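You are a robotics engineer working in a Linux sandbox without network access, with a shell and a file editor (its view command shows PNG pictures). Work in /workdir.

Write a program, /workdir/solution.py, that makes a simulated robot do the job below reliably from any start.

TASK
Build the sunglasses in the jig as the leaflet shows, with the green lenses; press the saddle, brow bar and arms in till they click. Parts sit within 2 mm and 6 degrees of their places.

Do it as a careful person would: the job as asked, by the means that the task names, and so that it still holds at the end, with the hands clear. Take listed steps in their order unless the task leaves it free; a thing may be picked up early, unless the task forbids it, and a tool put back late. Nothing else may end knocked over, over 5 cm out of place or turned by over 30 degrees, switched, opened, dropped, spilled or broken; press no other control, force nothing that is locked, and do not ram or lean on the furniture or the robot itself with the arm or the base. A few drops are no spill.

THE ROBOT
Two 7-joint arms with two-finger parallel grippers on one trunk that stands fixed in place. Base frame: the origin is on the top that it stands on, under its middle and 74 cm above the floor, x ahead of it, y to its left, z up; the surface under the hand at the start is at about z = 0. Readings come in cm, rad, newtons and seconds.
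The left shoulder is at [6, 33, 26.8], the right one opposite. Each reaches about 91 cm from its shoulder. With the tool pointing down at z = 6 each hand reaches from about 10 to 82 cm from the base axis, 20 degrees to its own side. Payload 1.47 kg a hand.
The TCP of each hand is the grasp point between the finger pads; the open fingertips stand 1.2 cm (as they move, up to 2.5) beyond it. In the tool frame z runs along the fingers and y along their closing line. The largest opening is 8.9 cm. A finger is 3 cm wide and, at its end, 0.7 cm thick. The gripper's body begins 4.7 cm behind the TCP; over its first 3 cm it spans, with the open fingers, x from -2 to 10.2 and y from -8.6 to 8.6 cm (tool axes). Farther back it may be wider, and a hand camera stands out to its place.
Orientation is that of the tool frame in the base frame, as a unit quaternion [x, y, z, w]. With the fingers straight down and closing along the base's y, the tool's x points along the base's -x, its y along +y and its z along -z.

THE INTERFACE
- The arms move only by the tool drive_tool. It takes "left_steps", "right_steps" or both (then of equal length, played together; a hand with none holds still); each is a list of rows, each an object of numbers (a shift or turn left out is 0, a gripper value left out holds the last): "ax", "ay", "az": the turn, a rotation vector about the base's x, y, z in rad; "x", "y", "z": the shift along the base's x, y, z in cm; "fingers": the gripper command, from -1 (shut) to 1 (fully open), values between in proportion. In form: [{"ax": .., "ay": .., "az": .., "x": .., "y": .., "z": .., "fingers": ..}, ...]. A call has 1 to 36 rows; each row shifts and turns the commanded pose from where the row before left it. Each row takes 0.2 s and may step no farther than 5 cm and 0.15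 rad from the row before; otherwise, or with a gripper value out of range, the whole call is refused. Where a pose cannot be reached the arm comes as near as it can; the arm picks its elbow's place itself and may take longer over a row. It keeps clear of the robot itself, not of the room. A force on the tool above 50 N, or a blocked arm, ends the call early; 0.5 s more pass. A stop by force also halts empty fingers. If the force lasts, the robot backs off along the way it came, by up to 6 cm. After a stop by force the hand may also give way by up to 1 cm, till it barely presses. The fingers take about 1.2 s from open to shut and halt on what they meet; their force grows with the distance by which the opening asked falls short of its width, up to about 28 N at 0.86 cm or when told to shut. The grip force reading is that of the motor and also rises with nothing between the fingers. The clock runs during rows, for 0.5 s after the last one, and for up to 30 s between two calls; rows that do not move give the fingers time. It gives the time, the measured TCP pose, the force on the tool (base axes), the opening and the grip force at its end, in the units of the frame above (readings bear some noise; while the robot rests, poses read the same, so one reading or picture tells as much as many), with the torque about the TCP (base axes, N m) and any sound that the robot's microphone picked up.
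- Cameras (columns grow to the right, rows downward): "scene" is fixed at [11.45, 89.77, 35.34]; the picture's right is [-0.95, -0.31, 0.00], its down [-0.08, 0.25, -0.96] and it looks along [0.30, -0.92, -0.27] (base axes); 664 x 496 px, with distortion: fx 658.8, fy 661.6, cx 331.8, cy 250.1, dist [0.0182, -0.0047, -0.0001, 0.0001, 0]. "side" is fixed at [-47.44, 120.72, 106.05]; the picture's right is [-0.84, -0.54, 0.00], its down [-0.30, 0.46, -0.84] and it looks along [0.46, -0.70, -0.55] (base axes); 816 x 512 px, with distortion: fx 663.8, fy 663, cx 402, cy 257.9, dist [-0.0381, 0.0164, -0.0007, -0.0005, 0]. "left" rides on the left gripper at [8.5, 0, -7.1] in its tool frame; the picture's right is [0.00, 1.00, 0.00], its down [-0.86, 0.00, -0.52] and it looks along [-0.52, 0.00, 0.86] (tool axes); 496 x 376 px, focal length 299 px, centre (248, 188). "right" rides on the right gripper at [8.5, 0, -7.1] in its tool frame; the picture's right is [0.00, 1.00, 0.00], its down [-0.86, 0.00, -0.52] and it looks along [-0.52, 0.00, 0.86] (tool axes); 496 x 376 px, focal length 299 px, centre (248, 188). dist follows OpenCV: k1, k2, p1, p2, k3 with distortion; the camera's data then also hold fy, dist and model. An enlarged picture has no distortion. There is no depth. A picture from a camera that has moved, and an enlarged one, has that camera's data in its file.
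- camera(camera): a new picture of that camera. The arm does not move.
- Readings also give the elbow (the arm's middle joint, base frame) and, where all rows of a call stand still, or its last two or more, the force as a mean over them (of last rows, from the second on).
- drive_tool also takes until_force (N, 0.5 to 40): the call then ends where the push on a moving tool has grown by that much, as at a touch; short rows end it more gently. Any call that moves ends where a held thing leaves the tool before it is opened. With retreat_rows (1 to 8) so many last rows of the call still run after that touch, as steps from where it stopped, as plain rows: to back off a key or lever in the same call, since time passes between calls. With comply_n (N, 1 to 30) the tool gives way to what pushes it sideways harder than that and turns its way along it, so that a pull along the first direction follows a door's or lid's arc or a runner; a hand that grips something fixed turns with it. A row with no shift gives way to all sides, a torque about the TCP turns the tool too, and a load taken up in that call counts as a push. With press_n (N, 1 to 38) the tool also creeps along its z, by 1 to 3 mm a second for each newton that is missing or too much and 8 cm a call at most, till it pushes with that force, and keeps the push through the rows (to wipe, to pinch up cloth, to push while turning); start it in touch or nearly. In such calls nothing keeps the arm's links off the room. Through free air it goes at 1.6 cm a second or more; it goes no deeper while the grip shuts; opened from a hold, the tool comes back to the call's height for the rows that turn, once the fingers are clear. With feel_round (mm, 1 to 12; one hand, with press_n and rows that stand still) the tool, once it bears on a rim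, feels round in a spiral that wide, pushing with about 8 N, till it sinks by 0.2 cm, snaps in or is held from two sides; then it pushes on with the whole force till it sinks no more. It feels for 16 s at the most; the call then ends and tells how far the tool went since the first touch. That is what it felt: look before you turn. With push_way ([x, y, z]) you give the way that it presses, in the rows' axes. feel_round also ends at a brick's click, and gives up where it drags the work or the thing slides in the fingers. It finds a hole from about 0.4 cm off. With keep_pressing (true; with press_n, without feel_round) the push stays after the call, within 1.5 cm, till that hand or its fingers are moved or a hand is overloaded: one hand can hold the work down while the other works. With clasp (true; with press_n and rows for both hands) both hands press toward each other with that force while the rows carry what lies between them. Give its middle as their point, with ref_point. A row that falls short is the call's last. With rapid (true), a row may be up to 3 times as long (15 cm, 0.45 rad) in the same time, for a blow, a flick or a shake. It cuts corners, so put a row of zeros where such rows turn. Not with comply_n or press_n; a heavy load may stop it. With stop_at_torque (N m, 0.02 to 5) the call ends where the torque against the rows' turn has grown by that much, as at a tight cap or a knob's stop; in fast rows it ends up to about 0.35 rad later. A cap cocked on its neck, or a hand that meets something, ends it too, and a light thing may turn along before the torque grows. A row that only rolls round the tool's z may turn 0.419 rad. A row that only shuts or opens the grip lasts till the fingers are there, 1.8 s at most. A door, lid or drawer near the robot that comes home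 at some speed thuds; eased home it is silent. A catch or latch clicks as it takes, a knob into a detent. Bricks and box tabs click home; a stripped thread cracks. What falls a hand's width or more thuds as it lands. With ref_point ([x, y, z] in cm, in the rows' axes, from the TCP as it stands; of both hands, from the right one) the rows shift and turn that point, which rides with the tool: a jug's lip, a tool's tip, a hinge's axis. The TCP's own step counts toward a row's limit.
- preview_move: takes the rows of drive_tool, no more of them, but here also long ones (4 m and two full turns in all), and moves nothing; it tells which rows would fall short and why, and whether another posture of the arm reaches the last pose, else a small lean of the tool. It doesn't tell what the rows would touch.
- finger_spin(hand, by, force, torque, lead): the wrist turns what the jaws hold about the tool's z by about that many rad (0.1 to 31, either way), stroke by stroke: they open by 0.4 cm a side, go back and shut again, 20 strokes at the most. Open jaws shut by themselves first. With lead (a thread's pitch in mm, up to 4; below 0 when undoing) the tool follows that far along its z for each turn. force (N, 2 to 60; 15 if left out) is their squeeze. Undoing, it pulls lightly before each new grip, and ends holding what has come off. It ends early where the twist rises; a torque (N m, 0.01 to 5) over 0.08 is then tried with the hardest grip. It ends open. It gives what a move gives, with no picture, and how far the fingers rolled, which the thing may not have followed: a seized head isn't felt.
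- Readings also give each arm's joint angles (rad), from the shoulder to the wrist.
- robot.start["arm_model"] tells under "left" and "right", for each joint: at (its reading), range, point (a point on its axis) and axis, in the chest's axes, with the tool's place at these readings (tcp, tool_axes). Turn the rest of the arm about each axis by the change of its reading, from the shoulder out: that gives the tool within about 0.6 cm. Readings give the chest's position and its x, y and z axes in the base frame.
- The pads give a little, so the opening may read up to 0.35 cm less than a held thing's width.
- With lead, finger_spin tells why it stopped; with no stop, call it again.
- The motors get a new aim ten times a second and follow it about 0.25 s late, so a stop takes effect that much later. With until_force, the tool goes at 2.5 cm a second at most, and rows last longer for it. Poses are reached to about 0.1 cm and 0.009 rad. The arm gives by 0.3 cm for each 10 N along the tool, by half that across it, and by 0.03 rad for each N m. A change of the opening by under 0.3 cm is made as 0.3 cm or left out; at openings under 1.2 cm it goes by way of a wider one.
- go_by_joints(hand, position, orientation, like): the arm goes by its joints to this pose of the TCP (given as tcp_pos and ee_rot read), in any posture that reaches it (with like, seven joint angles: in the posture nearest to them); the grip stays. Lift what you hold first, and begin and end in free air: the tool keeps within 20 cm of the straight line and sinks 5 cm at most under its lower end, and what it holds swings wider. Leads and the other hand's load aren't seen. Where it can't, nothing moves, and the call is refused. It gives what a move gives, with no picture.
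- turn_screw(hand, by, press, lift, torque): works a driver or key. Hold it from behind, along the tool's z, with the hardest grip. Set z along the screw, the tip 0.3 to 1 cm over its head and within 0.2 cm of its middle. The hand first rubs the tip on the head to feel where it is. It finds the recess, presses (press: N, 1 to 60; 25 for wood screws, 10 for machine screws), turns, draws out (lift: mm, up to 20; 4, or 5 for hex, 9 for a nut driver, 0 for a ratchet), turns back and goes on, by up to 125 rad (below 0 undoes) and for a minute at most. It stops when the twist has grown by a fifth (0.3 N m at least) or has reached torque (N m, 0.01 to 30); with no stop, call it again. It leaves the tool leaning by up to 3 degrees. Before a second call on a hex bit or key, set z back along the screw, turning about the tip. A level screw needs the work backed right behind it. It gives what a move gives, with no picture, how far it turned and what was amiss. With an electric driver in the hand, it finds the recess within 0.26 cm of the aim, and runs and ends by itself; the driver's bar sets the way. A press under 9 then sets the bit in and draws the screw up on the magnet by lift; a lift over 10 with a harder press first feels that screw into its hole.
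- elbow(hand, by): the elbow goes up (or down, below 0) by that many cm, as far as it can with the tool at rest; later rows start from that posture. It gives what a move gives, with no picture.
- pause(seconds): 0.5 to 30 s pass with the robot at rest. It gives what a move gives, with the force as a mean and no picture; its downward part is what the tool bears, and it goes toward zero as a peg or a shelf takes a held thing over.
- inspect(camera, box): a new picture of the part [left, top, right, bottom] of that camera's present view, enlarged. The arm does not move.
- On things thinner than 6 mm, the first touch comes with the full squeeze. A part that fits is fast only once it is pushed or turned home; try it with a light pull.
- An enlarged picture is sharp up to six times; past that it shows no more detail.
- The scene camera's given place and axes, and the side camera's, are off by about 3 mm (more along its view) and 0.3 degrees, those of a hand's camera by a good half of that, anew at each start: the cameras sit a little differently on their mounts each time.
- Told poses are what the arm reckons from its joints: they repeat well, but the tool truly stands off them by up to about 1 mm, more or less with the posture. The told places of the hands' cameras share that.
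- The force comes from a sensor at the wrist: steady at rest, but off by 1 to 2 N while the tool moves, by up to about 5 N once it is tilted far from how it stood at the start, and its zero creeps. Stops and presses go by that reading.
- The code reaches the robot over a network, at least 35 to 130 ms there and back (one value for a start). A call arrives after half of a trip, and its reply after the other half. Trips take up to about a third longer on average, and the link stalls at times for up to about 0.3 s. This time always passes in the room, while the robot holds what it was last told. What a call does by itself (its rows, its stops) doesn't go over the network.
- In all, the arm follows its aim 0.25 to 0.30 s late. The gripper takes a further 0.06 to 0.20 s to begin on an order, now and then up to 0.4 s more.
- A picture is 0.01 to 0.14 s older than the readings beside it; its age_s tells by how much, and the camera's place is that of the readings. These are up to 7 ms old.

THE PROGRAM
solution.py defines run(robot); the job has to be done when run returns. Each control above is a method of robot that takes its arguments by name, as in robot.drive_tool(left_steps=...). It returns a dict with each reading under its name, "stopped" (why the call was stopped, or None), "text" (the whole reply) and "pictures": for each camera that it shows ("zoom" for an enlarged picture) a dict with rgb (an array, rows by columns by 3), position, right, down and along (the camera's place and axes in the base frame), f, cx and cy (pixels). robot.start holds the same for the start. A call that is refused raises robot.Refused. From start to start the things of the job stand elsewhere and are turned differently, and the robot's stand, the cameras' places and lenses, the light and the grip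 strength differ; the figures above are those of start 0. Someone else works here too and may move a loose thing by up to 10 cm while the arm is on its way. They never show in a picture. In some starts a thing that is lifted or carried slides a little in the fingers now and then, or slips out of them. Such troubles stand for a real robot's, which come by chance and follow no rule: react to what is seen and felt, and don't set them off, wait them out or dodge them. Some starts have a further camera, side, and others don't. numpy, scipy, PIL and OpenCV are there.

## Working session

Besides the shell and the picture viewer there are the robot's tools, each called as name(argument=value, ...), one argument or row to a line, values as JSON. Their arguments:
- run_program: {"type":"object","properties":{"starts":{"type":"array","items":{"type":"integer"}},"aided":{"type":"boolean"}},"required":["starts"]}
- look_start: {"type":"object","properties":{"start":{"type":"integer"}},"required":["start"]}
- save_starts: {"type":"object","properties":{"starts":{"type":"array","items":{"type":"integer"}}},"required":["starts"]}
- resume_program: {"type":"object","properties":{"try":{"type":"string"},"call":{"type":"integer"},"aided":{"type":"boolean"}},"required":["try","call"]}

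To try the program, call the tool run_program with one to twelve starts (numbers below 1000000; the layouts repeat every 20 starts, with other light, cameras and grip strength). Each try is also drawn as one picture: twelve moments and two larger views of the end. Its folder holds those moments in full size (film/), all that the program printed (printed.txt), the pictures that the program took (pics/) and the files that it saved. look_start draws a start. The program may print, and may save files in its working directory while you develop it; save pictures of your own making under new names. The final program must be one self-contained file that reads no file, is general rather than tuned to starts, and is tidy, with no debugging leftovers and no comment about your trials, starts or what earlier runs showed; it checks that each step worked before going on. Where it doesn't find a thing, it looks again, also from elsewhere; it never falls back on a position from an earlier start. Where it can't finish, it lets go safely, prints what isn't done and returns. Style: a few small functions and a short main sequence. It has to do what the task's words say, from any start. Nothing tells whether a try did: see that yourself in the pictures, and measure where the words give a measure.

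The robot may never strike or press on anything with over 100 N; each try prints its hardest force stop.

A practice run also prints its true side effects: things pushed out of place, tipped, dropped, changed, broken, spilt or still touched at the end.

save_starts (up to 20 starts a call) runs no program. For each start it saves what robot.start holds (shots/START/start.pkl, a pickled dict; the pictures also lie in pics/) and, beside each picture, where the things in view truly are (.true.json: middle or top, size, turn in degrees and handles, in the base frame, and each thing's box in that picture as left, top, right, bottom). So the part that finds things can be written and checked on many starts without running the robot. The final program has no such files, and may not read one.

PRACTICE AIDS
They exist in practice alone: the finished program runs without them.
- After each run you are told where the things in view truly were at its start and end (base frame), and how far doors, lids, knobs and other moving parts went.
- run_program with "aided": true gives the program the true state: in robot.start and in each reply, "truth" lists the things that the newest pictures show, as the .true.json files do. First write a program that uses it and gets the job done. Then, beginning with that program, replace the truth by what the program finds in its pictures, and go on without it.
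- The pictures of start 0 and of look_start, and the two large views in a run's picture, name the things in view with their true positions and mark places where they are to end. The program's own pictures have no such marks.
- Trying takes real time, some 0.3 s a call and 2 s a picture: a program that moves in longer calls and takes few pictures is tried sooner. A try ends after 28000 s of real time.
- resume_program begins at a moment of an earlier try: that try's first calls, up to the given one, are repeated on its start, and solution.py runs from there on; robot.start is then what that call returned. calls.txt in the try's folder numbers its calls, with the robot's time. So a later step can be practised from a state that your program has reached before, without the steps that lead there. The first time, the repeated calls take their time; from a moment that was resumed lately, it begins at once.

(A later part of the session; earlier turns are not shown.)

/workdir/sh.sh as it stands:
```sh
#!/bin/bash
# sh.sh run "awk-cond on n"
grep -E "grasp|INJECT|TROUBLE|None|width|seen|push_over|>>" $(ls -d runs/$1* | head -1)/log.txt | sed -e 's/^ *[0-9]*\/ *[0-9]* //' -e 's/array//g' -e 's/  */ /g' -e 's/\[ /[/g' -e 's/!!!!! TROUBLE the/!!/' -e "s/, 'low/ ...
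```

```bash
cd /workdir && cat src/h_grasp.py
```

```text
# ---------------------------------------------------------------- the parts and the ways to hold them

POKE_WIDTH = 1.3
Grasp = collections.namedtuple("Grasp", "T width cost")
Kind = collections.namedtuple("Kind", "shape two_faced span hover entry presses grasps")


def pinch(axis, width, point, tilt, slide=0.0):
    """The tool pose on a part for fingers that close along its axis, with the tips at the point, slid along their width."""
    lean = {"x": turn("x", -tilt) @ turn("z", 90), "y": turn("y", tilt), "z": turn("z", tilt) @ turn("x", -90)}[axis]
    return shift(*point) @ lean @ shift(slide) @ DOWN @ shift(z=-finger_reach(width))


def poke(x, z, lean=0):
    """The tool pose for pressing on a part's top with one fingertip, or its corner, at a slant that keeps it from folding in."""
    return shift(x, 0, z) @ turn("x", 12) @ pinch("y", POKE_WIDTH, (0, -POKE_WIDTH / 2 - 0.15, 0), lean, -1.5 * np.sign(lean))


def grasps(axis, width, *rows):
    """Each row holds a cost, then what pinch takes; the camera may be on either side."""
    return [Grasp(pinch(axis, width, *row) @ turn("z", flip), width, cost) for cost, *row in rows for flip in (0, 180)]


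FRONT_KIND = Kind(
    FRONT, True, 7.0, (0, 0, 1.0), 0.15, [],
    grasps("y", 0.69, (0, (0, 0, 2), 0), (0.6, (0, 0, 2.75), 0), *[row for s in SIDES for row in (
        (0.3, (s * 0.9, 0, 2), 0), (0.4, (0, 0, 2.2), s * 25), (1.5, (s * 4.5, 0, 1), 0))])
    + grasps("x", 2.35, *[row for s in SIDES for row in (
        (2, (0, -s * 0.25, 3.2), s * 55, s * 1.35), (2, (0, 0, 2.9), s * 40, s * 0.9), (2, (0, 0, 2.9), s * 25, s * 0.9),
        (2, (0, -s * 0.27, 4), s * 90))])
    + grasps("z", 1.1, *[(2, (s * 7.95, y, 3.25), tilt) for s in SIDES for y, tilt in ((-0.27, 0), (0.6, 180))]))
LENS_KIND = Kind(
    LENS, True, 0, (0, 0, 3.7), 0.15, [],
    grasps("y", 0.22, (0, (0, 0, 2.2), 0), (0.5, (0, 0, 2.9), 0), *[(0.6, (0, 0, 2.5), s * 20) for s in SIDES])
    + grasps("x", 4.96, *[row for s in SIDES for row in (
        (0, (0, -s * 0.5, 2.4), s * 90), (0.2, (0, -s * 0.5, 3.7), s * 90), (0.2, (0, -s * 0.5, 1.6), s * 90),
        (1.5, (0, -s * 0.14, 2.7), s * 60, s * 1.35), (1.5, (0, -s * 0.14, 2.7), s * 120, -s * 1.35))]))
SADDLE_KIND = Kind(
    SADDLE, False, 0, (0, 0.7, 1.0), 0.33, [poke(0, 0.26, s * 35) for s in SIDES],
    grasps("x", 1.02, (0, (0, 0.59, 0.15), 55), (0.3, (0, 0.57, 0.15), 45, 0.7), (0.5, (0, 0.5, -0.05), 30, 1.35), (0.8, (0, 0.45, -0.3), 10, 1.6),
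           (0.6, (0, 0.56, 0.15), 64), (1, (0, 0.3, 0.15), 85))
    + grasps("x", 2.58, *[row for s in SIDES for row in (
        (1, (0, 0.65 - s * 0.19, -2.6), s * 90), (1, (0, 0.65 - s * 0.19, -1.95), s * 60, s * 1.35))])
    + grasps("y", 0.52, *[(1, (s * x, 0.65, z), s * tilt, s * slide) for s in SIDES for x, z, tilt, slide in (
        (0.6, -1.5, 100, 1.5), (0.7, -1.5, 125, 1.2), (0.8, -1.35, 150, 0.6), (0.6, -1.6, 75, 1.5))]))
BROW_KIND = Kind(
    BROW, False, 6.8, (0, 0, 1.3), 0.4, [poke(0, 1.0), poke(6, 1.15), poke(-6, 1.15)],
    grasps("y", 0.7, (0, (0, 0, 0.12), 0), *[row for s in SIDES for row in (
        (0.6, (s * 1.8, 0, 0.12), 0), (0.5, (s * 4, 0, 1.05), s * 145, -s * 1.35), (0.3, (s * 4.2, 0, 1.05), 180))])
    + grasps("z", 1.16, *[(0, (s * 4.4, -t * 0.28, 0.58), 90 - t * 90) for s in SIDES for t in SIDES]))
TEMPLE_KIND = Kind(
    TEMPLE, False, 0, (0, 0, 1.4), 0.38, [poke(1.2, 0.96)],
    grasps("y", 0.44, (0, (1.2, 0, 0.15), 0), (0.2, (0.3, 0, 0.12), -33, 1.35), (0.9, (1.2, 0, 0.6), 0), (0.2, (3.1, 0, 0.3), 30),
           (0.5, (2.9, 0, 0.35), 45), (2.5, (3.9, 0, 0), 0), (0.5, (6, 0, 0.8), 180))
    + grasps("z", 0.68, *[(0, (x, -t * 0.17, 0.58), 90 - t * 90) for x in (5.5, 7) for t in SIDES]))


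class Part:
    """A part of the sunglasses. Its base is what it rests on or is held by, or None while its place is unknown."""

    def __init__(self, name, kind, seat, host):
        self.name, self.kind, self.shape, self.seat, self.host = name, kind, kind.shape, seat, host
        self.base, self.relative, self.clicked, self.done = None, np.eye(4), False, False
        self.misses, self.tries_in_hand = [], 0

    @property
    def T(self):
        return self.base.T @ self.relative if self.base else self.relative

    @property
    def goal(self):
        return self.host.T @ self.seat

    @property
    def hull(self):
        return apply(self.T, self.shape.hull)

    @property
    def held(self):
        return isinstance(self.base, Hand)

    @property
    def leeway(self):
        """How far (cm, rad) the part may be off, in its own axes. Between the pads it can only slide and swing."""
        across = np.abs(self.relative[1, :3])
        return np.r_[0.3 - 0.2 * across, 0.008 + 0.07 * across] if self.held else np.array([0.3] * 3 + [0.05] * 3)

    def misplacement(self, lift=(0, 0, 0)):
        """How far the part stands beside and above its seat (cm), or a place lifted from it, and how far it is turned (degrees)."""
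        error, ends = inv(self.goal @ shift(*lift)) @ self.T, grid((-self.kind.span, self.kind.span), (0,), (0,))
        moved = apply(error, ends) - ends
        return np.abs(moved[:, :2]).max(), moved[:, 2].max(), np.degrees(np.linalg.norm(to_twist(error)[3:]))

    def sits(self, height):
        beside, over, turned = self.misplacement()
        return beside < 0.2 and -0.25 < over < height and turned < (6 if self.kind.presses else 3)

    def rest_on(self, base, T):
        self.base, self.relative = base, inv(base.T) @ T if base else T


def by_the_rim(part, grasp):
    """Whether only the fingertips have a hold, on a lens's thin edge."""
    return part.shape is LENS and grasp.width > 1


def flat_on_a_plate(part):
    """Whether it is a lens that lies on its face on the jig or a board, where the fingertips would skid off its edge."""
    return part.shape is LENS and abs(part.T[2, 1]) > 0.995 and 1 < part.T[2, 3] < 1.9


def tilt_of(tool):
    return np.degrees(np.arccos(np.clip(-tool[2, 2], -1, 1)))


def clearance(tool, width, bodies, limit=0.5):
    """The least distance between the hand at this opening and the bodies, up to the limit."""
    hand = hand_shape(round(width, 1))
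    for body in bodies:
        T = inv(tool) @ body.T
        limit = body.shape.gap(apply(inv(T), hand.points), hand.gap(apply(T, body.shape.points), limit))
    return limit


def headroom(tool, width):
    return apply(tool, hand_shape(round(width, 1)).points)[:, 2].min()


def seat_poses(part, hold):
    """The tool poses for a first look, for a close one, and at the seat."""
    hover = part.goal @ shift(*part.kind.hover) @ inv(hold)
    return above(hover, hand_balls(1, apply(hold, part.shape.hull))), hover, part.goal @ inv(hold)


def seating_cost(hand, part, hold, width):
    """How awkward it is to seat the part when it is held like this, or None where that cannot be done."""
    poses = seat_poses(part, hold)
    if tilt_of(poses[2]) > 66:
        return None
    obstacles = hand.cell.obstacles(part)
    gap = min(clearance(shift(z=part.kind.entry - 0.05) @ poses[2], w, obstacles) for w in (width, width + 1))
    choice = gap > -0.08 and choose_posture(hand, poses, hand_balls(width + 1))
    return choice[0] + 3 * max(0.15 - gap, 0) if choice else None


def partners(hand, part, hold, width):
    """The grasps by which the other hand could take the part over and seat it, with their costs."""
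    giver = [Body(hand_shape(round(w, 1)), inv(hold)) for w in (width, width + 0.8)]
    for grasp in part.kind.grasps:
        if tilt_of(part.goal @ grasp.T) < 66:
            gap = min(clearance(grasp.T @ shift(z=-back), grasp.width + 1.3, giver) for back in (0, 2))
            cost = seating_cost(hand.other, part, inv(grasp.T), grasp.width) if gap > 0.15 else None
            if cost is not None:
                opposed = max(0.0, -grasp.T[:3, 2] @ hold[2, :3] - 0.3)
                yield grasp.cost + cost + 4 * (0.5 - gap) + 2 * opposed, grasp


def onward_cost(hand, part, grasp):
    """How awkward it is to get the part into its seat after this grasp, by way of the other hand if need be."""
    cost = seating_cost(hand, part, inv(grasp.T), grasp.width)
    if cost is None:
        cost = 4 + min([cost for cost, _ in partners(hand, part, inv(grasp.T), grasp.width)], default=20)
    return cost


def makeshift_grasps(part):
    """Grasps from above on any two opposite spots of the part, to get it out of a tight place."""
    for angles in grid(np.arange(0, 180, 15), (-20, 0, 20), (-40, -20, 0, 20, 40)):
        axes = inv(part.T) @ shift(*apply(part.T, part.shape.middle)) @ turn("ZXY", angles) @ DOWN
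        points = apply(inv(axes), part.shape.points)
        x, y, z = points.T
        for slide, depth in grid(np.linspace(x.min() - 0.9, x.max() + 0.9, 9), (0.2, 0.4, 0.7, 1.2)):
            tip = z[np.abs(x - slide) < 1.2].min() + depth
            outside = np.hypot(np.maximum(np.abs(x - slide) - 1.2, 0), np.maximum(z - tip + 0.4, 0)) - 0.3
            held, met = outside < -0.08, y[outside < 0.15]
            width = np.ptp(met)
            near, far = (points[held & (s * y > (s * y[held]).max() - 0.06), ::2] for s in SIDES)
            skew = np.linalg.norm(near[:, None] - far, axis=2).min() / (0.1 + 0.3 * width)
            wedge = (width - np.ptp(y[held])) / 0.25
            if max(skew, wedge) < 1 and 0.2 < width < 6:
                T = axes @ shift(slide, met.min() + width / 2, tip - finger_reach(width))
                for flip in 0, 180:
                    yield Grasp(T @ turn("z", flip), width, skew + wedge + 0.3 / depth + abs(slide) / 5)


def ways_out(cell, part):
    """Level shifts that draw the part out from under the other parts, so that lifting it takes none of them along."""
    core, ways = apply(part.T, part.shape.core), []

    def is_open(way):
        return not hidden(core + way, core[0] + [0, 0, 1000], cell.other_parts(part)).any()

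    for heading in () if is_open(0) else range(0, 360, 20):
        ahead = turn("z", heading)[:3, 0]
        for length in np.arange(0.3, 7, 0.3):
            if least_gap(core + length * ahead + [0, 0, 0.1], cell.obstacles(part), 0.1) < 0:
                break
            if is_open((length - 0.3) * ahead):
                ways.append(length * ahead)
                break
    return sorted(ways, key=np.linalg.norm)[:5] or [np.zeros(3)]


def plan_pick(cell, part):
    """The hand, the grasp, the opening and the way out by which to pick the part up."""
    obstacles, ways = cell.obstacles(part), ways_out(cell, part)

    def is_free(tool, width, way):
        return all(clearance(shift(*way * share + [0, 0, z]) @ tool, width, obstacles, 0.1) > 0 for share, z in ((0.5, 0.25), (1, 0.25), (1, 1.5)))

    def judge(hand, grasp, opening, onward):
        tool = part.T @ grasp.T
        ready, balls, gap = tool @ shift(z=-2), hand_balls(opening), 0.3
        if headroom(tool, grasp.width) < -0.1:
            return None
        for T, width in (tool, grasp.width), (tool, opening), (ready, opening), (shift(z=2) @ ready, opening):
            gap = clearance(shift(z=0.25) @ T, width, obstacles, gap)
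            if gap < (0.1 if onward else 0.03):
                return None
        if clearance(tool, grasp.width, obstacles) < -0.08 or clearance(tool, opening, [part]) < 0.1:
            return None
        way = next((way for way in ways if is_free(tool, grasp.width, way)), None)
        choice = way is not None and choose_posture(hand, [above(ready, balls), ready, tool], balls)
        return choice and (choice[0] + (onward(hand, part, grasp) if onward else 0) - 6 * (gap - 0.3), (hand, grasp, opening, way))

    def options(grasps, onward):
        for grasp in grasps:
            tool = part.T @ grasp.T
            misses = sum(np.linalg.norm(tool[:3, 3] - missed) < 0.6 for missed in part.misses)
            if tilt_of(tool) < 52 and misses < 2:
                for hand, play in itertools.product(cell.hands, (0.7,) if by_the_rim(part, grasp) else (1.4, 0.7)):
                    cost = grasp.cost + tilt_of(tool) / 60 + misses + 1.4 - play - hand.sign * tool[1, 3] / 40
                    yield cost, hand, grasp, grasp.width + play, onward

    best = cheapest(options(part.kind.grasps, onward_cost), judge) or cheapest(options(makeshift_grasps(part), None), judge)
    if best is None:
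        raise Trouble(f"there is no room to grip the {part.name}")
    return best[1]


def plan_push(cell, part):
    """The hand and the two tool poses between which a fingertip slides a flat lens over the edge of its plate, or None."""
    obstacles, balls, middle = cell.obstacles(part), hand_balls(0), apply(part.T, LENS.middle)
    core = middle + 0.7 * (apply(part.T, LENS.points[::4]) - middle)

    def plate_gap(points):
        return np.min([body.shape.prisms[0].distance(apply(inv(body.T), points)) for body in obstacles[:3]], axis=0)

    def judge(hand, start, way):
        for share in np.linspace(0, 1, 2 + int(np.linalg.norm(way))):
            moved = shift(*share * way) @ shift(z=0.25)
            if min(least_gap(apply(moved, core), obstacles, 1), clearance(moved @ start, 0, obstacles)) < 0.05:
                return None
        choice = choose_posture(hand, [above(start, balls), start, shift(*way) @ start], balls)
        return choice and (choice[0], (hand, start, shift(*way) @ start))

    options, steps = [], np.arange(0, 40, 0.2)
    for heading in range(0, 360, 15):
        axes = shift(*middle) @ turn("z", heading)
        gaps = plate_gap(apply(axes, grid(steps, (0,), (-0.7,))))
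        edge, behind = np.argmax(gaps > 0), apply(inv(axes), part.hull)[:, 0].min() - 0.35
        for hand, flip in itertools.product(cell.hands, (90, -90)):
            start = axes @ shift(behind - 0.65, 0, finger_reach(0) - 0.11) @ turn("z", flip) @ DOWN
            options.append((steps[edge] / 4 + 4 - gaps[edge + 20], hand, start, axes[:3, 0] * (steps[edge] - 1.3 - behind)))
    best = cheapest(options, judge)


def plan_put_down(cell, part):
    """The tool pose at which the part in the fingers touches a free spot of the table."""
    hand, obstacles, balls = part.base, cell.obstacles(part), present_balls(part.base)
    load = apply(part.relative, spread(part.shape.points, 25))

    def lowered(T):
        return shift(z=-min(apply(T, load)[:, 2].min(), headroom(T, hand.width))) @ T

    def judge(T):
        choice = clearance(T, hand.width + 1, obstacles) > 0.3 and choose_posture(hand, [above(T, balls), T], balls)
        return choice and (choice[0], T)

    leans = [lowered(turn("xy", angles) @ DOWN) for angles in grid(*[range(-30, 31, 15)] * 2)]
    level = min(leans, key=lambda T: apply(T, load)[:, 2].mean() + tilt_of(T) / 80)
    options = []
    for x, y, yaw in grid(range(16, 52, 2), range(-36, 44, 2), range(0, 360, 90)):
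        T = shift(x, y) @ turn("z", yaw) @ level
        outline = apply(T, load)
        room = least_gap(outline, (*obstacles[:3], cell.leaflet), 5)
        if room > 0.5 and outline[:, 0].min() > 14:
            tried = sum(np.linalg.norm(T[:3, 3] - missed) < 8 for missed in part.misses)
            options.append((np.hypot(x - 28, y) / 20 + 5 - room + 1.5 * tried, T))
    best = cheapest(options, judge)
    if best is None:
        raise Trouble(f"there is no room to lay the {part.name} down")
    return best[1]


def plan_hand_over(giver, part):
    """The taker's grasp, and for the giver and the taker each a pose and a posture in which they meet."""
    taker, first = giver.other, inv(part.relative)

    def judge(grasp, meeting):
        held, ready = meeting @ first, meeting @ grasp.T @ shift(z=-9)
        give = choose_posture(giver, [held, held @ shift(z=-7)], present_balls(giver))
        take = give and choose_posture(taker, [ready, meeting @ grasp.T], hand_balls(grasp.width + 1.3),
                                       arm_balls(giver, give[1], present_balls(giver)))
        return take and (give[0] + take[0], (grasp, held, give[1], ready, take[1]))

    options = []
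    for cost, grasp in sorted(partners(giver, part, part.relative, giver.width), key=lambda entry: entry[0])[:4]:
        across = unit(giver.sign * (grasp.T[:3, 2] - first[:3, 2]))
        ahead = unit(np.cross(across, -grasp.T[:3, 2] - first[:3, 2] + 1e-3))
        upright = np.eye(4)
        upright[:3, :3] = ahead, across, np.cross(ahead, across)
        for x, z, *angles in grid((27, 35), (16, 22), (-25, 0, 25), (-40, 0, 40), (-35, 0, 35)):
            meeting = shift(x, 0, z) @ turn("xyz", angles) @ upright @ shift(*-grasp.T[:3, 3])
            options.append((cost + np.abs(angles).sum() / 70 + z / 20, grasp, meeting))
    best = cheapest(options, judge)
```

```bash
cd /workdir && cat src/j_steps.py
```

```text
# ---------------------------------------------------------------- the steps

def close_on(hand, part, grasp):
    """Shut the fingers and check that they have the part."""
    hand.grip(grasp.width - 0.3 if by_the_rim(part, grasp) else 0)
    if hand.empty or not -0.4 < hand.width - grasp.width < 0.3:
        hand.grip(grasp.width + 1.4)
        hand.move(hand.aim @ shift(z=-2), 1)
        part.misses.append((part.T @ grasp.T)[:3, 3])
        raise Trouble(f"the fingers missed the {part.name}")
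    offset = inv(hand.T) @ part.T @ grasp.T
    part.rest_on(hand, hand.T @ shift(offset[0, 3], 0, offset[2, 3]) @ inv(grasp.T))


def let_go(hand, part, base, back=2):
    part.rest_on(base, part.T)
    hand.grip(hand.width + 0.9)
    hand.move(hand.aim @ shift(z=-back), 1)


def pick(cell, part):
    hand, grasp, opening, way_out = plan_pick(cell, part)
    tool = part.T @ grasp.T
    ready = tool @ shift(z=-2)
    park(hand.other)
    hand.grip(opening)
    travel(hand, above(ready, hand_balls(opening)), ready, tool)
    blocked = hand.move(ready, 1.5, until_force=6)
    if blocked or coverage(hand.zoom(part.hull, 1), part, cell.obstacles(part), 0.2) < 0.3:
        part.misses.append(tool[:3, 3])
        raise Trouble(f"the {part.name} is no longer where it was seen")
    if by_the_rim(part, grasp):
        hand.tread(tool, 11)
    elif hand.move(tool, 0.3, until_force=4) and np.linalg.norm(hand.T[:3, 3] - tool[:3, 3]) > 0.35:
        part.misses.append(tool[:3, 3])
        raise Trouble(f"the fingers met something on their way to the {part.name}")
    close_on(hand, part, grasp)
    if way_out.any():
        hand.move(shift(*way_out[:2], 0.1) @ hand.aim, 0.3)
    hand.move(shift(z=1.5) @ hand.aim, 0.3)
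    rise(hand)


def push_over_edge(cell, part):
    """Slide a lens that lies flat on the jig or a board till it leans over the edge, where it can be gripped."""
    if plan := plan_push(cell, part):
        hand, start, end = plan
        park(hand.other)
        hand.grip(0)
        travel(hand, above(start, hand_balls(0)), start, end)
        hand.move(shift(z=0.4) @ start, 1, until_force=6)
        hand.move(shift(z=-0.3) @ start, 0.1, until_force=2)
        hand.move(end @ inv(start) @ hand.aim, 0.5, until_force=8)
        part.rest_on(None, end @ inv(start) @ part.T)
        rise(hand)
        locate(cell, part)


def put_down(cell, part):
    """Lay the part flat on a spot of the table that has room round it."""
    hand, T = part.base, plan_put_down(cell, part)
    park(hand.other)
    travel(hand, above(T, present_balls(hand)), T)
    hand.move(shift(z=-0.3) @ T, 0.5, until_force=3)
    part.misses.append(T[:3, 3])
    let_go(hand, part, cell.table)
    rise(hand)


def hand_over(cell, part):
    """Pass the part to the other hand, in a grasp that suits its seat."""
    giver, taker = part.base, part.base.other
    plan = plan_hand_over(giver, part)
    if plan is None:
        put_down(cell, part)
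        raise Trouble(f"the {part.name} could not be gripped in a way that suits its seat")
    grasp, held, giver_posture, ready, taker_posture = plan
    park(taker)
    travel(giver, held, q=giver_posture)
    taker.grip(grasp.width + 1.3)
    travel(taker, ready, q=taker_posture)
    track(cell, part, first=True)
    if clearance(part.T @ grasp.T, taker.width, [cell.grippers()[giver.sign < 0]]) < 0.05:
        raise Trouble(f"the {part.name} has shifted in the fingers")
    taker.move(part.T @ grasp.T @ shift(z=-3), 1.5)
    track(cell, part)
    taker.move(part.T @ grasp.T, 0.3, until_force=4)
    close_on(taker, part, grasp)
    giver.grip(giver.width + 0.8)
    giver.move(giver.aim @ shift(z=-7), 1)
    park(giver)


def carry(cell, part):
    """Bring the part over its seat in a grasp that suits it, with the other hand's camera watching."""
    for _ in range(4):
        hand = part.base
        if seating_cost(hand, part, part.relative, hand.width) is None:
            hand_over(cell, part)
            continue
        park(hand.other)
        travel(hand, *seat_poses(part, part.relative))
        low = apply(part.goal @ shift(*part.kind.hover), part.shape.hull)
        lowered = Body(hand_shape(round(hand.width, 1)), seat_poses(part, part.relative)[1])
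        go_and_face(hand.other, low, facing(hand.T), 25, 23, [lowered, *cell.obstacles(part)], sink=6)
        measure(cell, part, first=True)
        if part.misplacement()[2] < 25 and seating_cost(hand, part, part.relative, hand.width) is not None:
            return
    raise Trouble(f"the {part.name} could not be brought to its seat")


def line_up(cell, part):
    """Hold the part just over its seat, as the pictures show it."""
    hand = part.base
    hand.move(shift(z=1) @ seat_poses(part, part.relative)[1], 1.5)
    for _ in range(3):
        hover = seat_poses(part, part.relative)[1]
        hand.move(hover, 0.5, until_force=4)
        measure(cell, part)
        if (np.array(part.misplacement(part.kind.hover)) < [0.2, 0.3, 2.5]).all():
            break
    over = shift(z=part.kind.hover[2]) @ seat_poses(part, part.relative)[2]
    hand.move(over, 0.5)
    hand.settle(over, apply(over @ part.relative, grid((-part.kind.span, part.kind.span), (0,), (0,))))


def insert(cell, part):
    """Lower the part into its seat, feeling for the way in where it meets a rim, and let go of it."""
    hand, depth = part.base, part.kind.hover[2] + 0.15
    for attempt in range(4):
        line_up(cell, part)
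        clicks, idle = cell.clicks, hand.force
        hand.move(shift(z=-depth) @ hand.aim, 0.3, until_force=3)
        if part.misplacement()[1] > part.kind.entry:
            hand.push(5, part.misplacement()[1], idle)
        if attempt and part.misplacement()[1] > part.kind.entry:
            hand.feel_for_hole(idle)
        part.clicked = cell.clicks > clicks
        if not part.clicked:
            measure(cell, part)
        if part.clicked or part.sits(part.kind.entry):
            let_go(hand, part, part.host)
            return rise(hand)
        hand.move(shift(z=depth - part.misplacement()[1]) @ hand.aim, 0.5)
    raise Trouble(f"the {part.name} does not go into its seat")


def press(cell, part, spot):
    """Press on a spot of the part, harder and harder till it clicks."""
    balls, clicks = hand_balls(POKE_WIDTH), cell.clicks

    def judge(hand, T):
        choice = choose_posture(hand, [above(T, balls), T], balls)
        return choice and (choice[0], (hand, T))

    best = cheapest([(0, hand, part.goal @ spot @ turn("z", flip)) for hand in cell.hands for flip in (0, 180)], judge)
    if best:
        hand, T = best[1]
        park(hand.other)
        hand.grip(POKE_WIDTH)
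        travel(hand, above(T, balls), T)
        hand.move(shift(z=part.kind.entry + 0.3) @ T, 1)
        hand.settle(shift(z=part.kind.entry + 0.3) @ T, T[:3, 3])
        hand.push(40, part.kind.entry + 0.9, hand.force)
        part.clicked |= cell.clicks > clicks
        rise(hand)


def press_home(cell, part):
    """Press the part down till it has clicked and is seen to lie flush."""
    for spot in part.kind.presses:
        if not part.clicked or part.misplacement()[1] > 0.12:
            press(cell, part, spot)
        measure(cell, part, views=close_views(cell, part, part.hull, facing(part.T)))
        if part.clicked and part.sits(0.12):
            return
        if not part.clicked and not part.sits(part.kind.entry):
            break
    if not part.clicked and not part.sits(0.05):
        raise Trouble(f"the {part.name} did not click")


def fit_part(cell, part):
    part.tries_in_hand = part.tries_in_hand + 1 if part.held else 0
    if part.tries_in_hand > 2:
        put_down(cell, part)
    if not part.held and not part.clicked:
        locate(cell, part)
        if flat_on_a_plate(part):
            push_over_edge(cell, part)
        if not part.sits(part.kind.entry):
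            pick(cell, part)
    if part.held:
        carry(cell, part)
        insert(cell, part)
        if not part.kind.presses:
            measure(cell, part)
    if part.kind.presses:
        press_home(cell, part)
    elif not part.sits(part.kind.entry):
        raise Trouble(f"the {part.name} does not sit in its place")


def clear_away(cell):
    for hand in cell.hands:
        if hand.part:
            put_down(cell, hand.part)
    park_both(cell)


def persist(cell, step, *arguments, tries=20):
    """Do the step; after trouble get the hands clear, look at the table anew and try again."""
    for attempt in range(tries):
        try:
            if attempt:
                survey(cell)
            return step(cell, *arguments)
        except (Trouble, cell.robot.Refused) as trouble:
            print("Trouble:", trouble)
    raise Trouble("too many tries")


def run(robot):
    cell = Cell(robot)
    try:
        for step in survey, calibrate, survey, stock_take:
            persist(cell, step, tries=3)
        for part in cell.front, cell.saddle:
            part.rest_on(None, cell.left_board.T)
            persist(cell, locate, part, tries=2)
        for part in cell.parts:
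            persist(cell, fit_part, part)
            part.rest_on(part.host, part.T if part is cell.front else part.goal)
            part.done = True
    except Trouble:
        print("Not done:", ", ".join(part.name for part in cell.parts if not part.done))
    with contextlib.suppress(Trouble):
        persist(cell, clear_away, tries=3)
```

```bash
cd /workdir && cat src/f_route.py; cat pr.sh lg.sh; ./pr.sh 064_start303 115 150 | cut -c1-260
```

```text
# ---------------------------------------------------------------- getting about

TRAVEL_HEIGHT = 7.3
MAST_LEAN = 0.26


def hand_balls(width, load=None):
    """Balls (x, y, z, radius) round the hand, and round the points of its load, in the tool's axes."""
    y, tip = width / 2, finger_reach(width)
    balls = [(0, 0, -10, 5.8), (8.9, 0, -8.4, 2.8), (-4.5, 0, -10, 2.8)]
    for s in 1, -1:
        balls += [(0, s * (y + 0.3), tip - 1.4, 1.9), (0, s * (y + 1), tip - 4, 2), (0, s * (3 + 0.8 * y), -6, 2.8)]
    return np.array(balls + [(*p, 0.6) for p in (() if load is None else load)])


def present_balls(hand):
    return hand_balls(hand.width, hand.part and apply(hand.part.relative, hand.part.shape.hull))


def arm_balls(hand, q, balls):
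    T, centres, radii = hand.chain.spheres(q)
    return np.concatenate([centres, apply(T, balls[:, :3])], 1), np.r_[radii, balls[:, 3]]


def above(T, balls):
    """The pose straight over T at which the hand is high enough to travel."""
    return shift(z=max(0, TRAVEL_HEIGHT + 0.4 - (apply(T, balls[:, :3])[:, 2] - balls[:, 3]).min())) @ T


def room_gap(hand, q, balls, neighbour, floor=TRAVEL_HEIGHT):
    """For each posture, what is left (cm) beyond the needed distance from the room and from the rest of the robot."""
    cell = hand.cell
    centres, radii = arm_balls(hand, q, balls)
    x, y, z = centres.transpose(2, 0, 1)
    gaps = [y - radii - cell.right_wall - 2.5, cell.far_wall - x - radii - 2, 10 * (z - radii - floor),
            np.hypot(x + MAST_LEAN * (z - 9), y) - radii - np.where(z < 22, 9, 6)]
    if cell.leaflet:
        gaps.append(LEAFLET.distance(apply(inv(cell.leaflet.T), centres.reshape(-1, 3))).reshape(x.shape) - radii - 1.5)
    for sx, sy, sz in hand.chain.points[0], hand.other.chain.points[0]:
        gaps.append((np.linalg.norm([x - sx, y - sy, np.maximum(z - sz - 3, 0)], axis=0) - radii - 7)[:, 6:])
    if neighbour:
        apart = np.linalg.norm(centres[:, :, None] - neighbour[0][0], axis=3) - radii[:, None] - neighbour[1]
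        gaps.append((apart - np.where(np.maximum(radii[:, None], neighbour[1]) > 4, 2.0, 0.5)).min(2))
    return np.min([gap.min(1) for gap in gaps], axis=0)


def other_arm(hand, sink=0):
    """The balls round the other arm, as it stands and when its hand has gone down by that much."""
    centres, radii = arm_balls(hand.other, hand.other.joints, present_balls(hand.other))
    return (np.concatenate([centres, centres[:, 9:] - [0, 0, sink]], 1), np.r_[radii, radii[9:]]) if sink else (centres, radii)


def parking(hand):
    """The pose and posture high over the hand's own side, from where its camera sees that half of the table."""
    return lookout(hand, 30 if hand.side == "left" else -18 if hand.cell.right_wall > -57 else -25)


@functools.lru_cache
def lookout(hand, y):
    T = viewpoint([37, y, 0], 51, 15 * hand.sign, 72)
    q = hand.chain.postures(T)
    return T, q[awkwardness(hand, q, 3 * room_gap(hand, q, hand_balls(WIDE_OPEN), None) - 3).argmin()]


def parked_arm(hand):
    return arm_balls(hand, parking(hand)[1], hand_balls(WIDE_OPEN))


def awkwardness(hand, q, gap):
    near_limits, twisted_wrist = np.maximum(0.45 - hand.chain.slack(q), 0), ramp(np.abs(q[:, 4]), 1.4, 2.4)
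    shunned = sum(np.abs(q - posture)[:, :6].max(1) < 0.25 for posture in hand.shunned)
    return 0.3 * np.abs(q[:, 2]) + 3 * near_limits + twisted_wrist + 2 * shunned + 0.25 * np.maximum(3 - gap, 0)


def choose_posture(hand, poses, balls, neighbour=None):
    """The cost and joints of the best posture at the first pose from which straight moves reach the later ones, or None.

    The other arm counts as parked, unless its balls are given."""
    q = later = hand.chain.postures(poses[0])
    if len(q) == 0:
        return None
    gap = room_gap(hand, q, balls, neighbour or parked_arm(hand.other))
    cost = np.where(gap > 0, awkwardness(hand, q, gap), np.inf)
    for T in poses[1:]:
        before = later
        later, reached = hand.chain.solve(T, before)
        gap = room_gap(hand, later, balls, None, floor=-9)
        good = reached & (gap > 0) & (np.abs(later - before).max(1) < 0.9)
        cost = np.maximum(cost, np.where(good, awkwardness(hand, later, gap), np.inf))
    best = np.argmin(cost + 0.05 * np.abs(q - hand.joints).sum(1))
    return (cost[best], q[best]) if np.isfinite(cost[best]) else None


def cheapest(options, judge):
    """Options begin with a cost; judge adds to it and gives a result, or None. Returns the best total and result, or None."""
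    best = None
    for cost, *option in sorted(options, key=lambda entry: entry[0]):
        if best and cost > best[0] - 0.2:
            break
        verdict = judge(*option)
        if verdict and (best is None or cost + verdict[0] < best[0]):
            best = cost + verdict[0], verdict[1]
    return best


def routes(hand, goal):
    """Lists of postures that lead freely to the goal posture: short ones first, and with a load a level one."""
    start, rng, balls, neighbour = hand.joints, np.random.default_rng(0), present_balls(hand), other_arm(hand)

    def between(share, lift):
        q = start + share * (goal - start)
        return q + lift * (np.array([q[0], -0.5, q[2], 2.2, 0, 1.4, q[6]]) - q)

    def halfway():
        first, T, last = hand.chain.forward([start, between(0.5, 0), goal])[0]
        T[:3, 3] = (first + last)[:3, 3] / 2
        return hand.chain.solve(T, between(0.5, 0))[0][0]

    def is_free(a, b):
        s = np.linspace(0, 1, int(8 + 12 * np.abs(b - a).max()))[:, None]
        p = hand.chain.forward(a + s * (b - a))[0][:, :3, 3]
        if np.linalg.norm(p - (p[0] + s * (p[-1] - p[0])), axis=1).max() > 16 or p[:, 2].min() < min(p[0, 2], p[-1, 2]) - 3.5:
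            return False
        if hand.part and p[:, 0].max() > max(p[0, 0], p[-1, 0], 44) + 2:
            return False
        gap = room_gap(hand, a + s * (b - a), balls, neighbour)
        return gap.min() > min(0, gap[0] - 0.3) and gap[-1] > -0.3

    options = [[halfway()], []] if hand.part and np.abs(goal - start).max() > 0.5 else [[]]
    options += [[between(share, lift) for share in shares] for shares in ([0.5], [0.3, 0.7], [0, 1]) for lift in (0, 0.3, 0.7)]
    for k in range(600):
        options.append([between(share, 0.8 * rng.random()) + rng.normal(0, 0.1 + k / 1200, 7) for share in np.sort(rng.random(1 + k % 3))])
    for stops in options:
        path = [start, *stops, goal]
        if all(hand.chain.slack(q[None])[0] > 0.1 for q in stops) and all(map(is_free, path, path[1:])):
            yield stops


def follow_a_route(hand, goal, q):
    """Tells whether the robot accepted one of the routes to the goal."""
    for attempt in range(5):
        stops = next(itertools.islice(routes(hand, q), attempt, None), None)
        if stops is None:
            break
        with contextlib.suppress(hand.cell.robot.Refused):
            for stop in stops:
                hand.jump(hand.chain.forward(stop)[0][0], stop)
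            hand.jump(goal, q)
            return True
    return False


def travel(hand, *poses, q=None):
    """Go through free air to the first pose, in a posture that keeps the arm clear there and at the later poses."""
    for _ in range(3):
        if q is None:
            choice = choose_posture(hand, poses, present_balls(hand), other_arm(hand))
            if choice is None:
                raise Trouble(f"the {hand.side} hand cannot reach a pose")
            q = choice[1]
        if follow_a_route(hand, poses[0], q):
            return
        hand.shunned.append(q)
        q = None
    raise Trouble(f"the {hand.side} arm found no way")


def rise(hand):
    """Go straight up to the height for travel."""
    goal = above(hand.aim, present_balls(hand))
    if goal[2, 3] > hand.aim[2, 3] + 0.3:
        hand.move(goal, 1.5)


def park(hand):
    rise(hand)
    goal, q = parking(hand)
    if np.abs(goal - hand.aim).max() > 0.05:
        travel(hand, goal, q=q)
    if not hand.part and hand.width < WIDE_OPEN - 0.5:
        hand.grip(WIDE_OPEN)


def park_both(cell):
    try:
        park(cell.hands[0])
    except Trouble:
        park(cell.hands[1])
    for hand in cell.hands:
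        park(hand)


def go_and_face(hand, points, headings, pitch, distance, blockers=(), sink=0):
    """Go where the hand's camera sees the points freely, as nearly as may be along one of the headings; returns the heading."""
    target, balls, neighbour, options = (points.min(0) + points.max(0)) / 2, present_balls(hand), other_arm(hand, sink), []
    for heading in range(0, 360, 12):
        off = np.abs((heading - np.array(headings) + 180) % 360 - 180).min()
        for steeper, farther in grid((0, 12, 25), (0, 5, 10)) if off < 80 else ():
            T = viewpoint(target, distance + farther, heading, pitch + steeper, 6)
            options.append((off / 35 + steeper / 20 + farther / 5, T, heading))

    def judge(T, heading):
        choice = choose_posture(hand, [T], balls, neighbour)
        return choice and (choice[0] + 4 * hidden(points, (T @ CAMERA)[:3, 3], blockers).mean(), (T, choice[1], heading))

    while best := cheapest(options, judge):
        T, q, heading = best[1]
        if follow_a_route(hand, T, q):
            return heading
        options = [option for option in options if abs((option[2] - heading + 180) % 360 - 180) > 30]
    raise Trouble(f"the {hand.side} hand has no view of a place")
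#!/bin/bash
# pr.sh run [from] [to] : condensed log
f=$(ls -d runs/$1* | head -1)/log.txt
sed -n "${2:-1},${3:-9999}p" $f | sed -e 's/; cp now lies on the row.s line, as far along as the tool got//' -e 's/drive_tool //' -e 's/  */ /g' -e 's/\[ /[/g' -e 's/np.float64//g' | grep -vE "^ ?[0-9/ ]+ #[0-9]+ (let_go|close_on|plan_pick|carry|insert|locate) " | cut -c1-${W:-230}
#!/bin/bash
# lg.sh run pattern-from nth count : terse log
f=$(ls -d runs/$1* | head -1)/log.txt; n=$(grep -n "$2" $f | sed -n "${3:-1}p" | cut -d: -f1)
W=${W:-170} ./pr.sh $1 $n | grep -vE "survey|jig \[[0-9]+\.[0-9]+ .* L |observer|settle|=====|plan_hand_over" | sed -e 's/^ *[0-9]*\/ *[0-9]* //' -e 's/array//g' -e 's/stopped in row/row/' -e 's/ (\(left\|right\) hand)//' -e "s/{'until_force': \([0-9]*\)}/uf\1/" -e 's/!!!!! TROUBLE/!!/' | head -${4:-40}
 343/ 376 #236 meas d033_saddle [0.65] moved [0.02 0.01 -0.01 0.86 0.02 -0.45] vs seat [0.05 0.68 1.02 1. 0.02 -0.48] jig [-0. -0.01 0. 0.01] 0.66/23 0.57/97 | 0.58/97 0.58/222
 347/ 381 #240 settle 3 [0.03 -0. 0.02]
 347/ 382 #241 >> {'until_force': 3} stopped in row 4 (left hand): FORCE [32.83 10.46 6.97] [-0.1 -0.3 0. ]
 351/ 387 #244 push 3 fz max 9.0 last 0.8 lat max 2.9 moved [0.02 0. 0.01]
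 351/ 427 #245 >> {'press_n': 10.0, 'feel_round': 2} the left tool went since the first touch: [-0.04, -0.08, -0.31] [32.79 10.37 6.64] [0.9 1.7 7.6]
 369/ 430 #248 meas d034_saddle [0.74] moved [-0.01 -0. -0.02 1.2 0.04 0.17] vs seat [0.03 -0.04 0.1 -0.55 0.27 -0.47] jig [0.03 -0.03 0.03 -0.13] 0.50/43 0.57/99 | 0.74/23 0.64/216
 374/ 434 #251 press nose saddle
 387/ 443 #260 settle 1 -0.01974377257404214
 394/ 453 #269 >> {} heard: snap [28.42 10.28 8.15] [-0.9 0.6 23.4]
 395/ 454 #270 push 10 fz max 23.0 last 1.7 lat max 1.8 moved [-0.04 0.02 -0.59]
 400/ 458 #275 meas d035_saddle [0.83] moved [-0.05 0.03 -0.06 0.16 -0.16 0.03] vs seat [-0.01 0. 0.02 -0.37 0.13 -0.34] jig [-0. 0.02 -0.01 0.1 ] 0.92/18 0.79/54 | 0.75/38 0.66/53
 400/ 458 #275 ===== brow bar state 275
 405/ 462 #279 seen d036_bar [0.79] (array([37. , 38.48, 2.91]), 'low 1.99', array([-0. , -0.03, 0.06, 0.28, -0.12, 0.18]))
 405/ 462 #279 left grasp 1 w0.70 open 2.10 tilt 0 
 410/ 465 #283 coverage 0.75 d037_ready
 413/ 467 #285 width 0.68
 424/ 478 #290 observer right [180. 360.] 192 tilt 40
 424/ 480 #292 meas d038_bar [0.78] moved [-0.07 -0. -0. 0.01 0.17 0.03] vs seat [-0.03 -0.02 3.34 -0.03 0.04 0.04] jig [-0.03 -0.03 -0.05 0. ] 0.71/245 0.68/140 | 0.76/15 0.57/272
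 426/ 484 #296 meas d039_bar [0.82] moved [0.02 -0.01 0.01 0.13 0.01 0.03] vs seat [-0.02 -0.05 1.25 -0.01 0.05 0.14] jig [-0.01 -0.02 -0.02 -0.01] 0.72/211 0.66/106 | 0.73/15 0.60/271
 432/ 489 #301 settle 4 [-0.04 -0.02 -0.08]
 432/ 491 #302 >> {'until_force': 3} stopped in row 4 (left hand): FORCE [29.83 10.43 8.72] [0.1 0. 0.1]
 438/ 501 #308 push 6 fz max 6.4 last 1.3 lat max 0.9 moved [0.04 -0.05 -0.49]
 438/ 503 #310 meas d040_bar [0.75] moved [-0.01 -0.03 -0. 0.04 -0. 0.09] vs seat [0.05 -0.05 0.13 0.09 -0.02 0.17] jig [-0.02 -0. -0.01 0.04] 0.75/183 0.70/93 | 0.68/24 0.58/233
 442/ 507 #313 press brow bar
 456/ 515 #321 settle 0 0.010728577859627109
 461/ 525 #328 >> {} heard: snap [28.58 10.51 8.86] [-1. -0.2 9.3]
 463/ 526 #329 push 8 fz max 9.8 last 3.1 lat max 1.0 moved [-0.01 0.05 -0.62]
 472/ 532 #334 meas d041_bar [0.67] moved [-0.05 0.05 -0.08 1.92 0.07 0.08] vs seat [-0. 0.03 0.07 2.16 0.12 0.04] jig [0.01 -0. -0.02 -0.06] 0.65/378 0.65/304 | 0.71/243 0.46/184
 472/ 532 #334 ===== temple arm state 334
```

```bash
cd /workdir && W=260 ./lg.sh 064_start303 "===== green lens" 2 60; W=260 ./lg.sh 064_start306 "could not be gripped" 1 3;  ./sh.sh 064_start306 | head -40
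```

```text
#117 seen d017_lens [0.79] (([38.13, -7.42, 3.38]), 'low 1.47', ([0.01, -0.08, -0.02, -1.37, 0.4 , -0.21]))
#117 right grasp 1 w0.22 open 1.62 tilt 1 
#121 coverage 0.74 d018_ready
#123 width 0.2
#132 meas d019_lens [0.74] moved [-0.06 0.03 0.07 -0.07 -0.42 -0.07] vs seat [-0.11 0.02 6.16 0.09 -0.48 -0.4 ] jig [0.03 0.02 -0.02 -0.13] 0.48/17 0.68/320 | 0.64/155 0.56/113
#132 hand_over green lens
#132 None
#132 put_down green lens
#137 >> uf3 row 18: FORCE [21.98 3.99 4.54] [-0.4 -0.5 0.9]
#140 !! the green lens could not be gripped in a way that suits its seat
#148 seen d020_lens [0.0, 0.83] (([24.11, 3.98, 0.2 ]), 'low 0.05', ([0.06, -0.25, 0.12, 89.68, 0.68, -0.98]))
#148 right grasp 15 w4.96 open 5.66 tilt 29 
#152 coverage 1.00 d021_ready
#162 width 4.91
#164 hand_over green lens
#164 ('grasp 0 w0.22', ([35. , -3.2 , 15.54]), ([-0. , 0.5 , -0.87]), ([-0. , -0.5 , -0.87]))
#170 seen d022_lens [0.77] (([34.99, -1.24, 13.6 ]), 'low 11.89', ([-0.01, -0.19, -0.01, -1.44, 0.25, -0.15]))
#173 seen d023_lens [0.8] (([35. , -1.27, 13.64]), 'low 11.95', ([-0.01, 0.12, 0.01, 2.4 , 0.23, 0.19]))
#175 >> {} row 1: the held thing left the tool; cp is now the measured one [34.98 0.16 15.85] [0.9 1.3 0.5]
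#175 width 0.2
#185 meas d024_lens [0.78] moved [-0.07 0.04 0. -0.03 0.62 0.05] vs seat [-0.06 0.1 6.08 -0.23 0.79 0.41] jig [0.08 0.05 0.01 0.13] 0.75/236 0.39/14 | 0.65/219 0.62/167
#189 meas d025_lens [0.74] moved [-0.02 -0. -0.02 -0.02 -0.24 0.25] vs seat [0.02 0.09 3.7 0.06 0.07 0.1 ] jig [-0.01 0.02 0.02 -0.17] 0.75/135 0.40/13 | 0.65/94 0.64/157
#191 >> uf3 row 13: FORCE [29.93 14.01 6.75] [-0.3 0.1 1. ]
#193 meas d026_lens [0.71] moved [-0.03 -0.01 -0.04 0.04 0.29 0.2 ] vs seat [-0.03 0.04 -0.02 0.15 0.4 0.42] jig [-0.01 0.01 0.01 -0.06] 0.64/87 0.54/39 | 0.73/66 0.66/203
#198 meas d027_lens [0.83] moved [0.01 -0.02 0.03 0.77 -0.29 -0.63] vs seat [-0.01 0.03 -0.01 0.87 0.12 -0.28] jig [0.02 0.01 0. 0.02] 0.69/101 0.54/39 | 0.70/154 0.73/181
#203 seen d028_saddle [0.83] (([31.32, 37.21, 1.55]), 'low 1.24', ([0.01, -0.01, -0.04, -0.15, 0.04, -0.58]))
#203 left grasp 5 w1.02 open 2.42 tilt 42 
#208 coverage 1.00 d029_ready
#210 width 1.0
#218 meas d030_saddle [0.8] moved [-0.02 -0.06 0.06 -0.21 -0.06 -0.01] vs seat [-0.04 0.66 5.41 -0.49 0.08 -0.13] jig [0.02 -0.01 -0.01 0.03] 0.64/65 0.65/158 | 0.72/291 0.58/171
#222 meas d031_saddle [0.69] moved [-0.04 0.01 -0.04 0.21 -0.16 -0.01] vs seat [-0.02 0.73 0.99 0.2 -0.16 -0.08] jig [0.01 0.01 0.03 0.09] 0.61/24 0.56/95 | 0.82/45 0.59/227
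#226 >> uf3 row 4: FORCE [32.86 10.37 6.97] [-0.3 -0.5 0.2]
#229 push 3 fz max 8.3 last 1.0 lat max 2.3 moved [0.03 0. 0. ]
#231 meas d032_saddle [0.74] moved [0.06 -0.04 0.03 -1.55 -0.01 0.07] vs seat [0.06 0.04 0.39 -1.31 0.33 0.52] jig [0.01 0. 0.04 0.04] 0.58/28 0.59/100 | 0.77/32 0.61/222
#236 meas d033_saddle [0.65] moved [0.02 0.01 -0.01 0.86 0.02 -0.45] vs seat [0.05 0.68 1.02 1. 0.02 -0.48] jig [-0. -0.01 0. 0.01] 0.66/23 0.57/97 | 0.58/97 0.58/222
#241 >> uf3 row 4: FORCE [32.83 10.46 6.97] [-0.1 -0.3 0. ]
#244 push 3 fz max 9.0 last 0.8 lat max 2.9 moved [0.02 0. 0.01]
#245 >> {'press_n': 10.0, 'feel_round': 2} the left tool went since the first touch: [-0.04, -0.08, -0.31] [32.79 10.37 6.64] [0.9 1.7 7.6]
#248 meas d034_saddle [0.74] moved [-0.01 -0. -0.02 1.2 0.04 0.17] vs seat [0.03 -0.04 0.1 -0.55 0.27 -0.47] jig [0.03 -0.03 0.03 -0.13] 0.50/43 0.57/99 | 0.74/23 0.64/216
#251 press nose saddle
#269 >> {} heard: snap [28.42 10.28 8.15] [-0.9 0.6 23.4]
#270 push 10 fz max 23.0 last 1.7 lat max 1.8 moved [-0.04 0.02 -0.59]
#275 meas d035_saddle [0.83] moved [-0.05 0.03 -0.06 0.16 -0.16 0.03] vs seat [-0.01 0. 0.02 -0.37 0.13 -0.34] jig [-0. 0.02 -0.01 0.1 ] 0.92/18 0.79/54 | 0.75/38 0.66/53
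#279 seen d036_bar [0.79] (([37. , 38.48, 2.91]), 'low 1.99', ([-0. , -0.03, 0.06, 0.28, -0.12, 0.18]))
#279 left grasp 1 w0.70 open 2.10 tilt 0 
#283 coverage 0.75 d037_ready
#285 width 0.68
#292 meas d038_bar [0.78] moved [-0.07 -0. -0. 0.01 0.17 0.03] vs seat [-0.03 -0.02 3.34 -0.03 0.04 0.04] jig [-0.03 -0.03 -0.05 0. ] 0.71/245 0.68/140 | 0.76/15 0.57/272
#296 meas d039_bar [0.82] moved [0.02 -0.01 0.01 0.13 0.01 0.03] vs seat [-0.02 -0.05 1.25 -0.01 0.05 0.14] jig [-0.01 -0.02 -0.02 -0.01] 0.72/211 0.66/106 | 0.73/15 0.60/271
#302 >> uf3 row 4: FORCE [29.83 10.43 8.72] [0.1 0. 0.1]
#308 push 6 fz max 6.4 last 1.3 lat max 0.9 moved [0.04 -0.05 -0.49]
#310 meas d040_bar [0.75] moved [-0.01 -0.03 -0. 0.04 -0. 0.09] vs seat [0.05 -0.05 0.13 0.09 -0.02 0.17] jig [-0.02 -0. -0.01 0.04] 0.75/183 0.70/93 | 0.68/24 0.58/233
#313 press brow bar
#328 >> {} heard: snap [28.58 10.51 8.86] [-1. -0.2 9.3]
#329 push 8 fz max 9.8 last 3.1 lat max 1.0 moved [-0.01 0.05 -0.62]
#334 meas d041_bar [0.67] moved [-0.05 0.05 -0.08 1.92 0.07 0.08] vs seat [-0. 0.03 0.07 2.16 0.12 0.04] jig [0.01 -0. -0.02 -0.06] 0.65/378 0.65/304 | 0.71/243 0.46/184
#338 seen d042_arm [0.82] (([36.48, -23.88, 3.15]), 'low 1.73', ([-0.09, 0.02, -0. , -0.21, 0.04, -0.07]))
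#338 right grasp 7 w0.44 open 1.84 tilt 30 
#342 coverage 1.00 d043_ready
#344 width 0.44
#131 !! the green lens could not be gripped in a way that suits its seat
#139 seen d020_lens [0.32, 0.86] (([20.02, 6.13, 0.12]), 'low -0.01', ([-0.04, 0.04, 0.11, -90.18, 1.02, 0.65]))
#139 right grasp 27 w4.96 open 5.66 tilt 30 
#29 seen d002_front [0.0, 0.57] (([30.92, 39.08, 3.14]) low 1.24', '')
#35 seen d004_saddle [0.0, 0.68] (([49.09, 33.46, 1.54]) low 1.22', '')
#39 seen d005_front [0.62] (([30.87, 39.1 , 3.18]) low 1.27
#39 left grasp 1 w0.69 open 2.09 tilt 0 
#45 width 0.67
#75 seen d011_lens [0.8] (([37.43, -9.07, 3.41]) low 1.52
#75 right grasp 0 w0.22 open 1.62 tilt 0 
#81 width 0.21
#94 >> uf3 row 13: FORCE [29.9 7.11 6.72] [-0.2 0. 0.2]
#108 seen d017_lens [0.76] (([26.1 , -6.61, 3.41]) low 1.51
#108 right grasp 1 w0.22 open 1.62 tilt 1 
#114 width 0.21
#123 None
#128 >> uf3 row 18: FORCE [22.01 6.1 4.56] [0.1 0.3 0.3]
#131 !! green lens could not be gripped in a way that suits its seat
#139 seen d020_lens [0.32, 0.86] (([20.02, 6.13, 0.12]) low -0.01
#139 right grasp 27 w4.96 open 5.66 tilt 30 
#154 width 4.83
#156 ('grasp 1 w0.22'
#162 seen d022_lens [0.78] (([34.95, -2.36, 14.61]) low 13.57
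#165 seen d023_lens [0.73] (([34.94, -2.35, 14.62]) low 13.55
#167 width 0.21
#182 >> uf3 row 13: FORCE [29.97 13.93 6.7 ] [-0.6 0.3 0.1]
#194 seen d028_saddle [0.82] (([49.08, 33.48, 1.53]) low 1.22
#194 left grasp 9 w1.02 open 2.42 tilt 8 
#201 width 1.05
#203 None
#206 >> uf3 row 18: FORCE [22. 4.01 3.55] [-0.2 -0.7 -0.4]
#209 !! nose saddle could not be gripped in a way that suits its seat
#217 seen d030_saddle [0.79] (([21. , 3.93, 0.39]) low 0.08
#217 left grasp 1 w1.02 open 2.42 tilt 17 
#224 width 0.97
#242 >> uf3 row 4: FORCE [32.61 10.49 7.14] [1.5 -3.3 -2.1]
#254 >> uf3 row 4: FORCE [32.56 10.52 7.23] [1.5 -3.4 -1.2]
#257 >> drive_tool {'press_n': 7.7, 'feel_round': 2} the left tool went since the first touch: [0.03, -0.03, -
#279 >> drive_tool {} heard: snap [28.55 10.25 8.18] [-2. 3.7 24.3]
#289 seen d038_bar [0.53] (([38.26, 39.51, 2.89]) low 1.98
#289 left grasp 0 w0.70 open 2.10 tilt 8 
#295 width 0.71
#312 >> uf3 row 4: FORCE [29.89 10.46 8.76] [0.2 -0.3 0.2]
```

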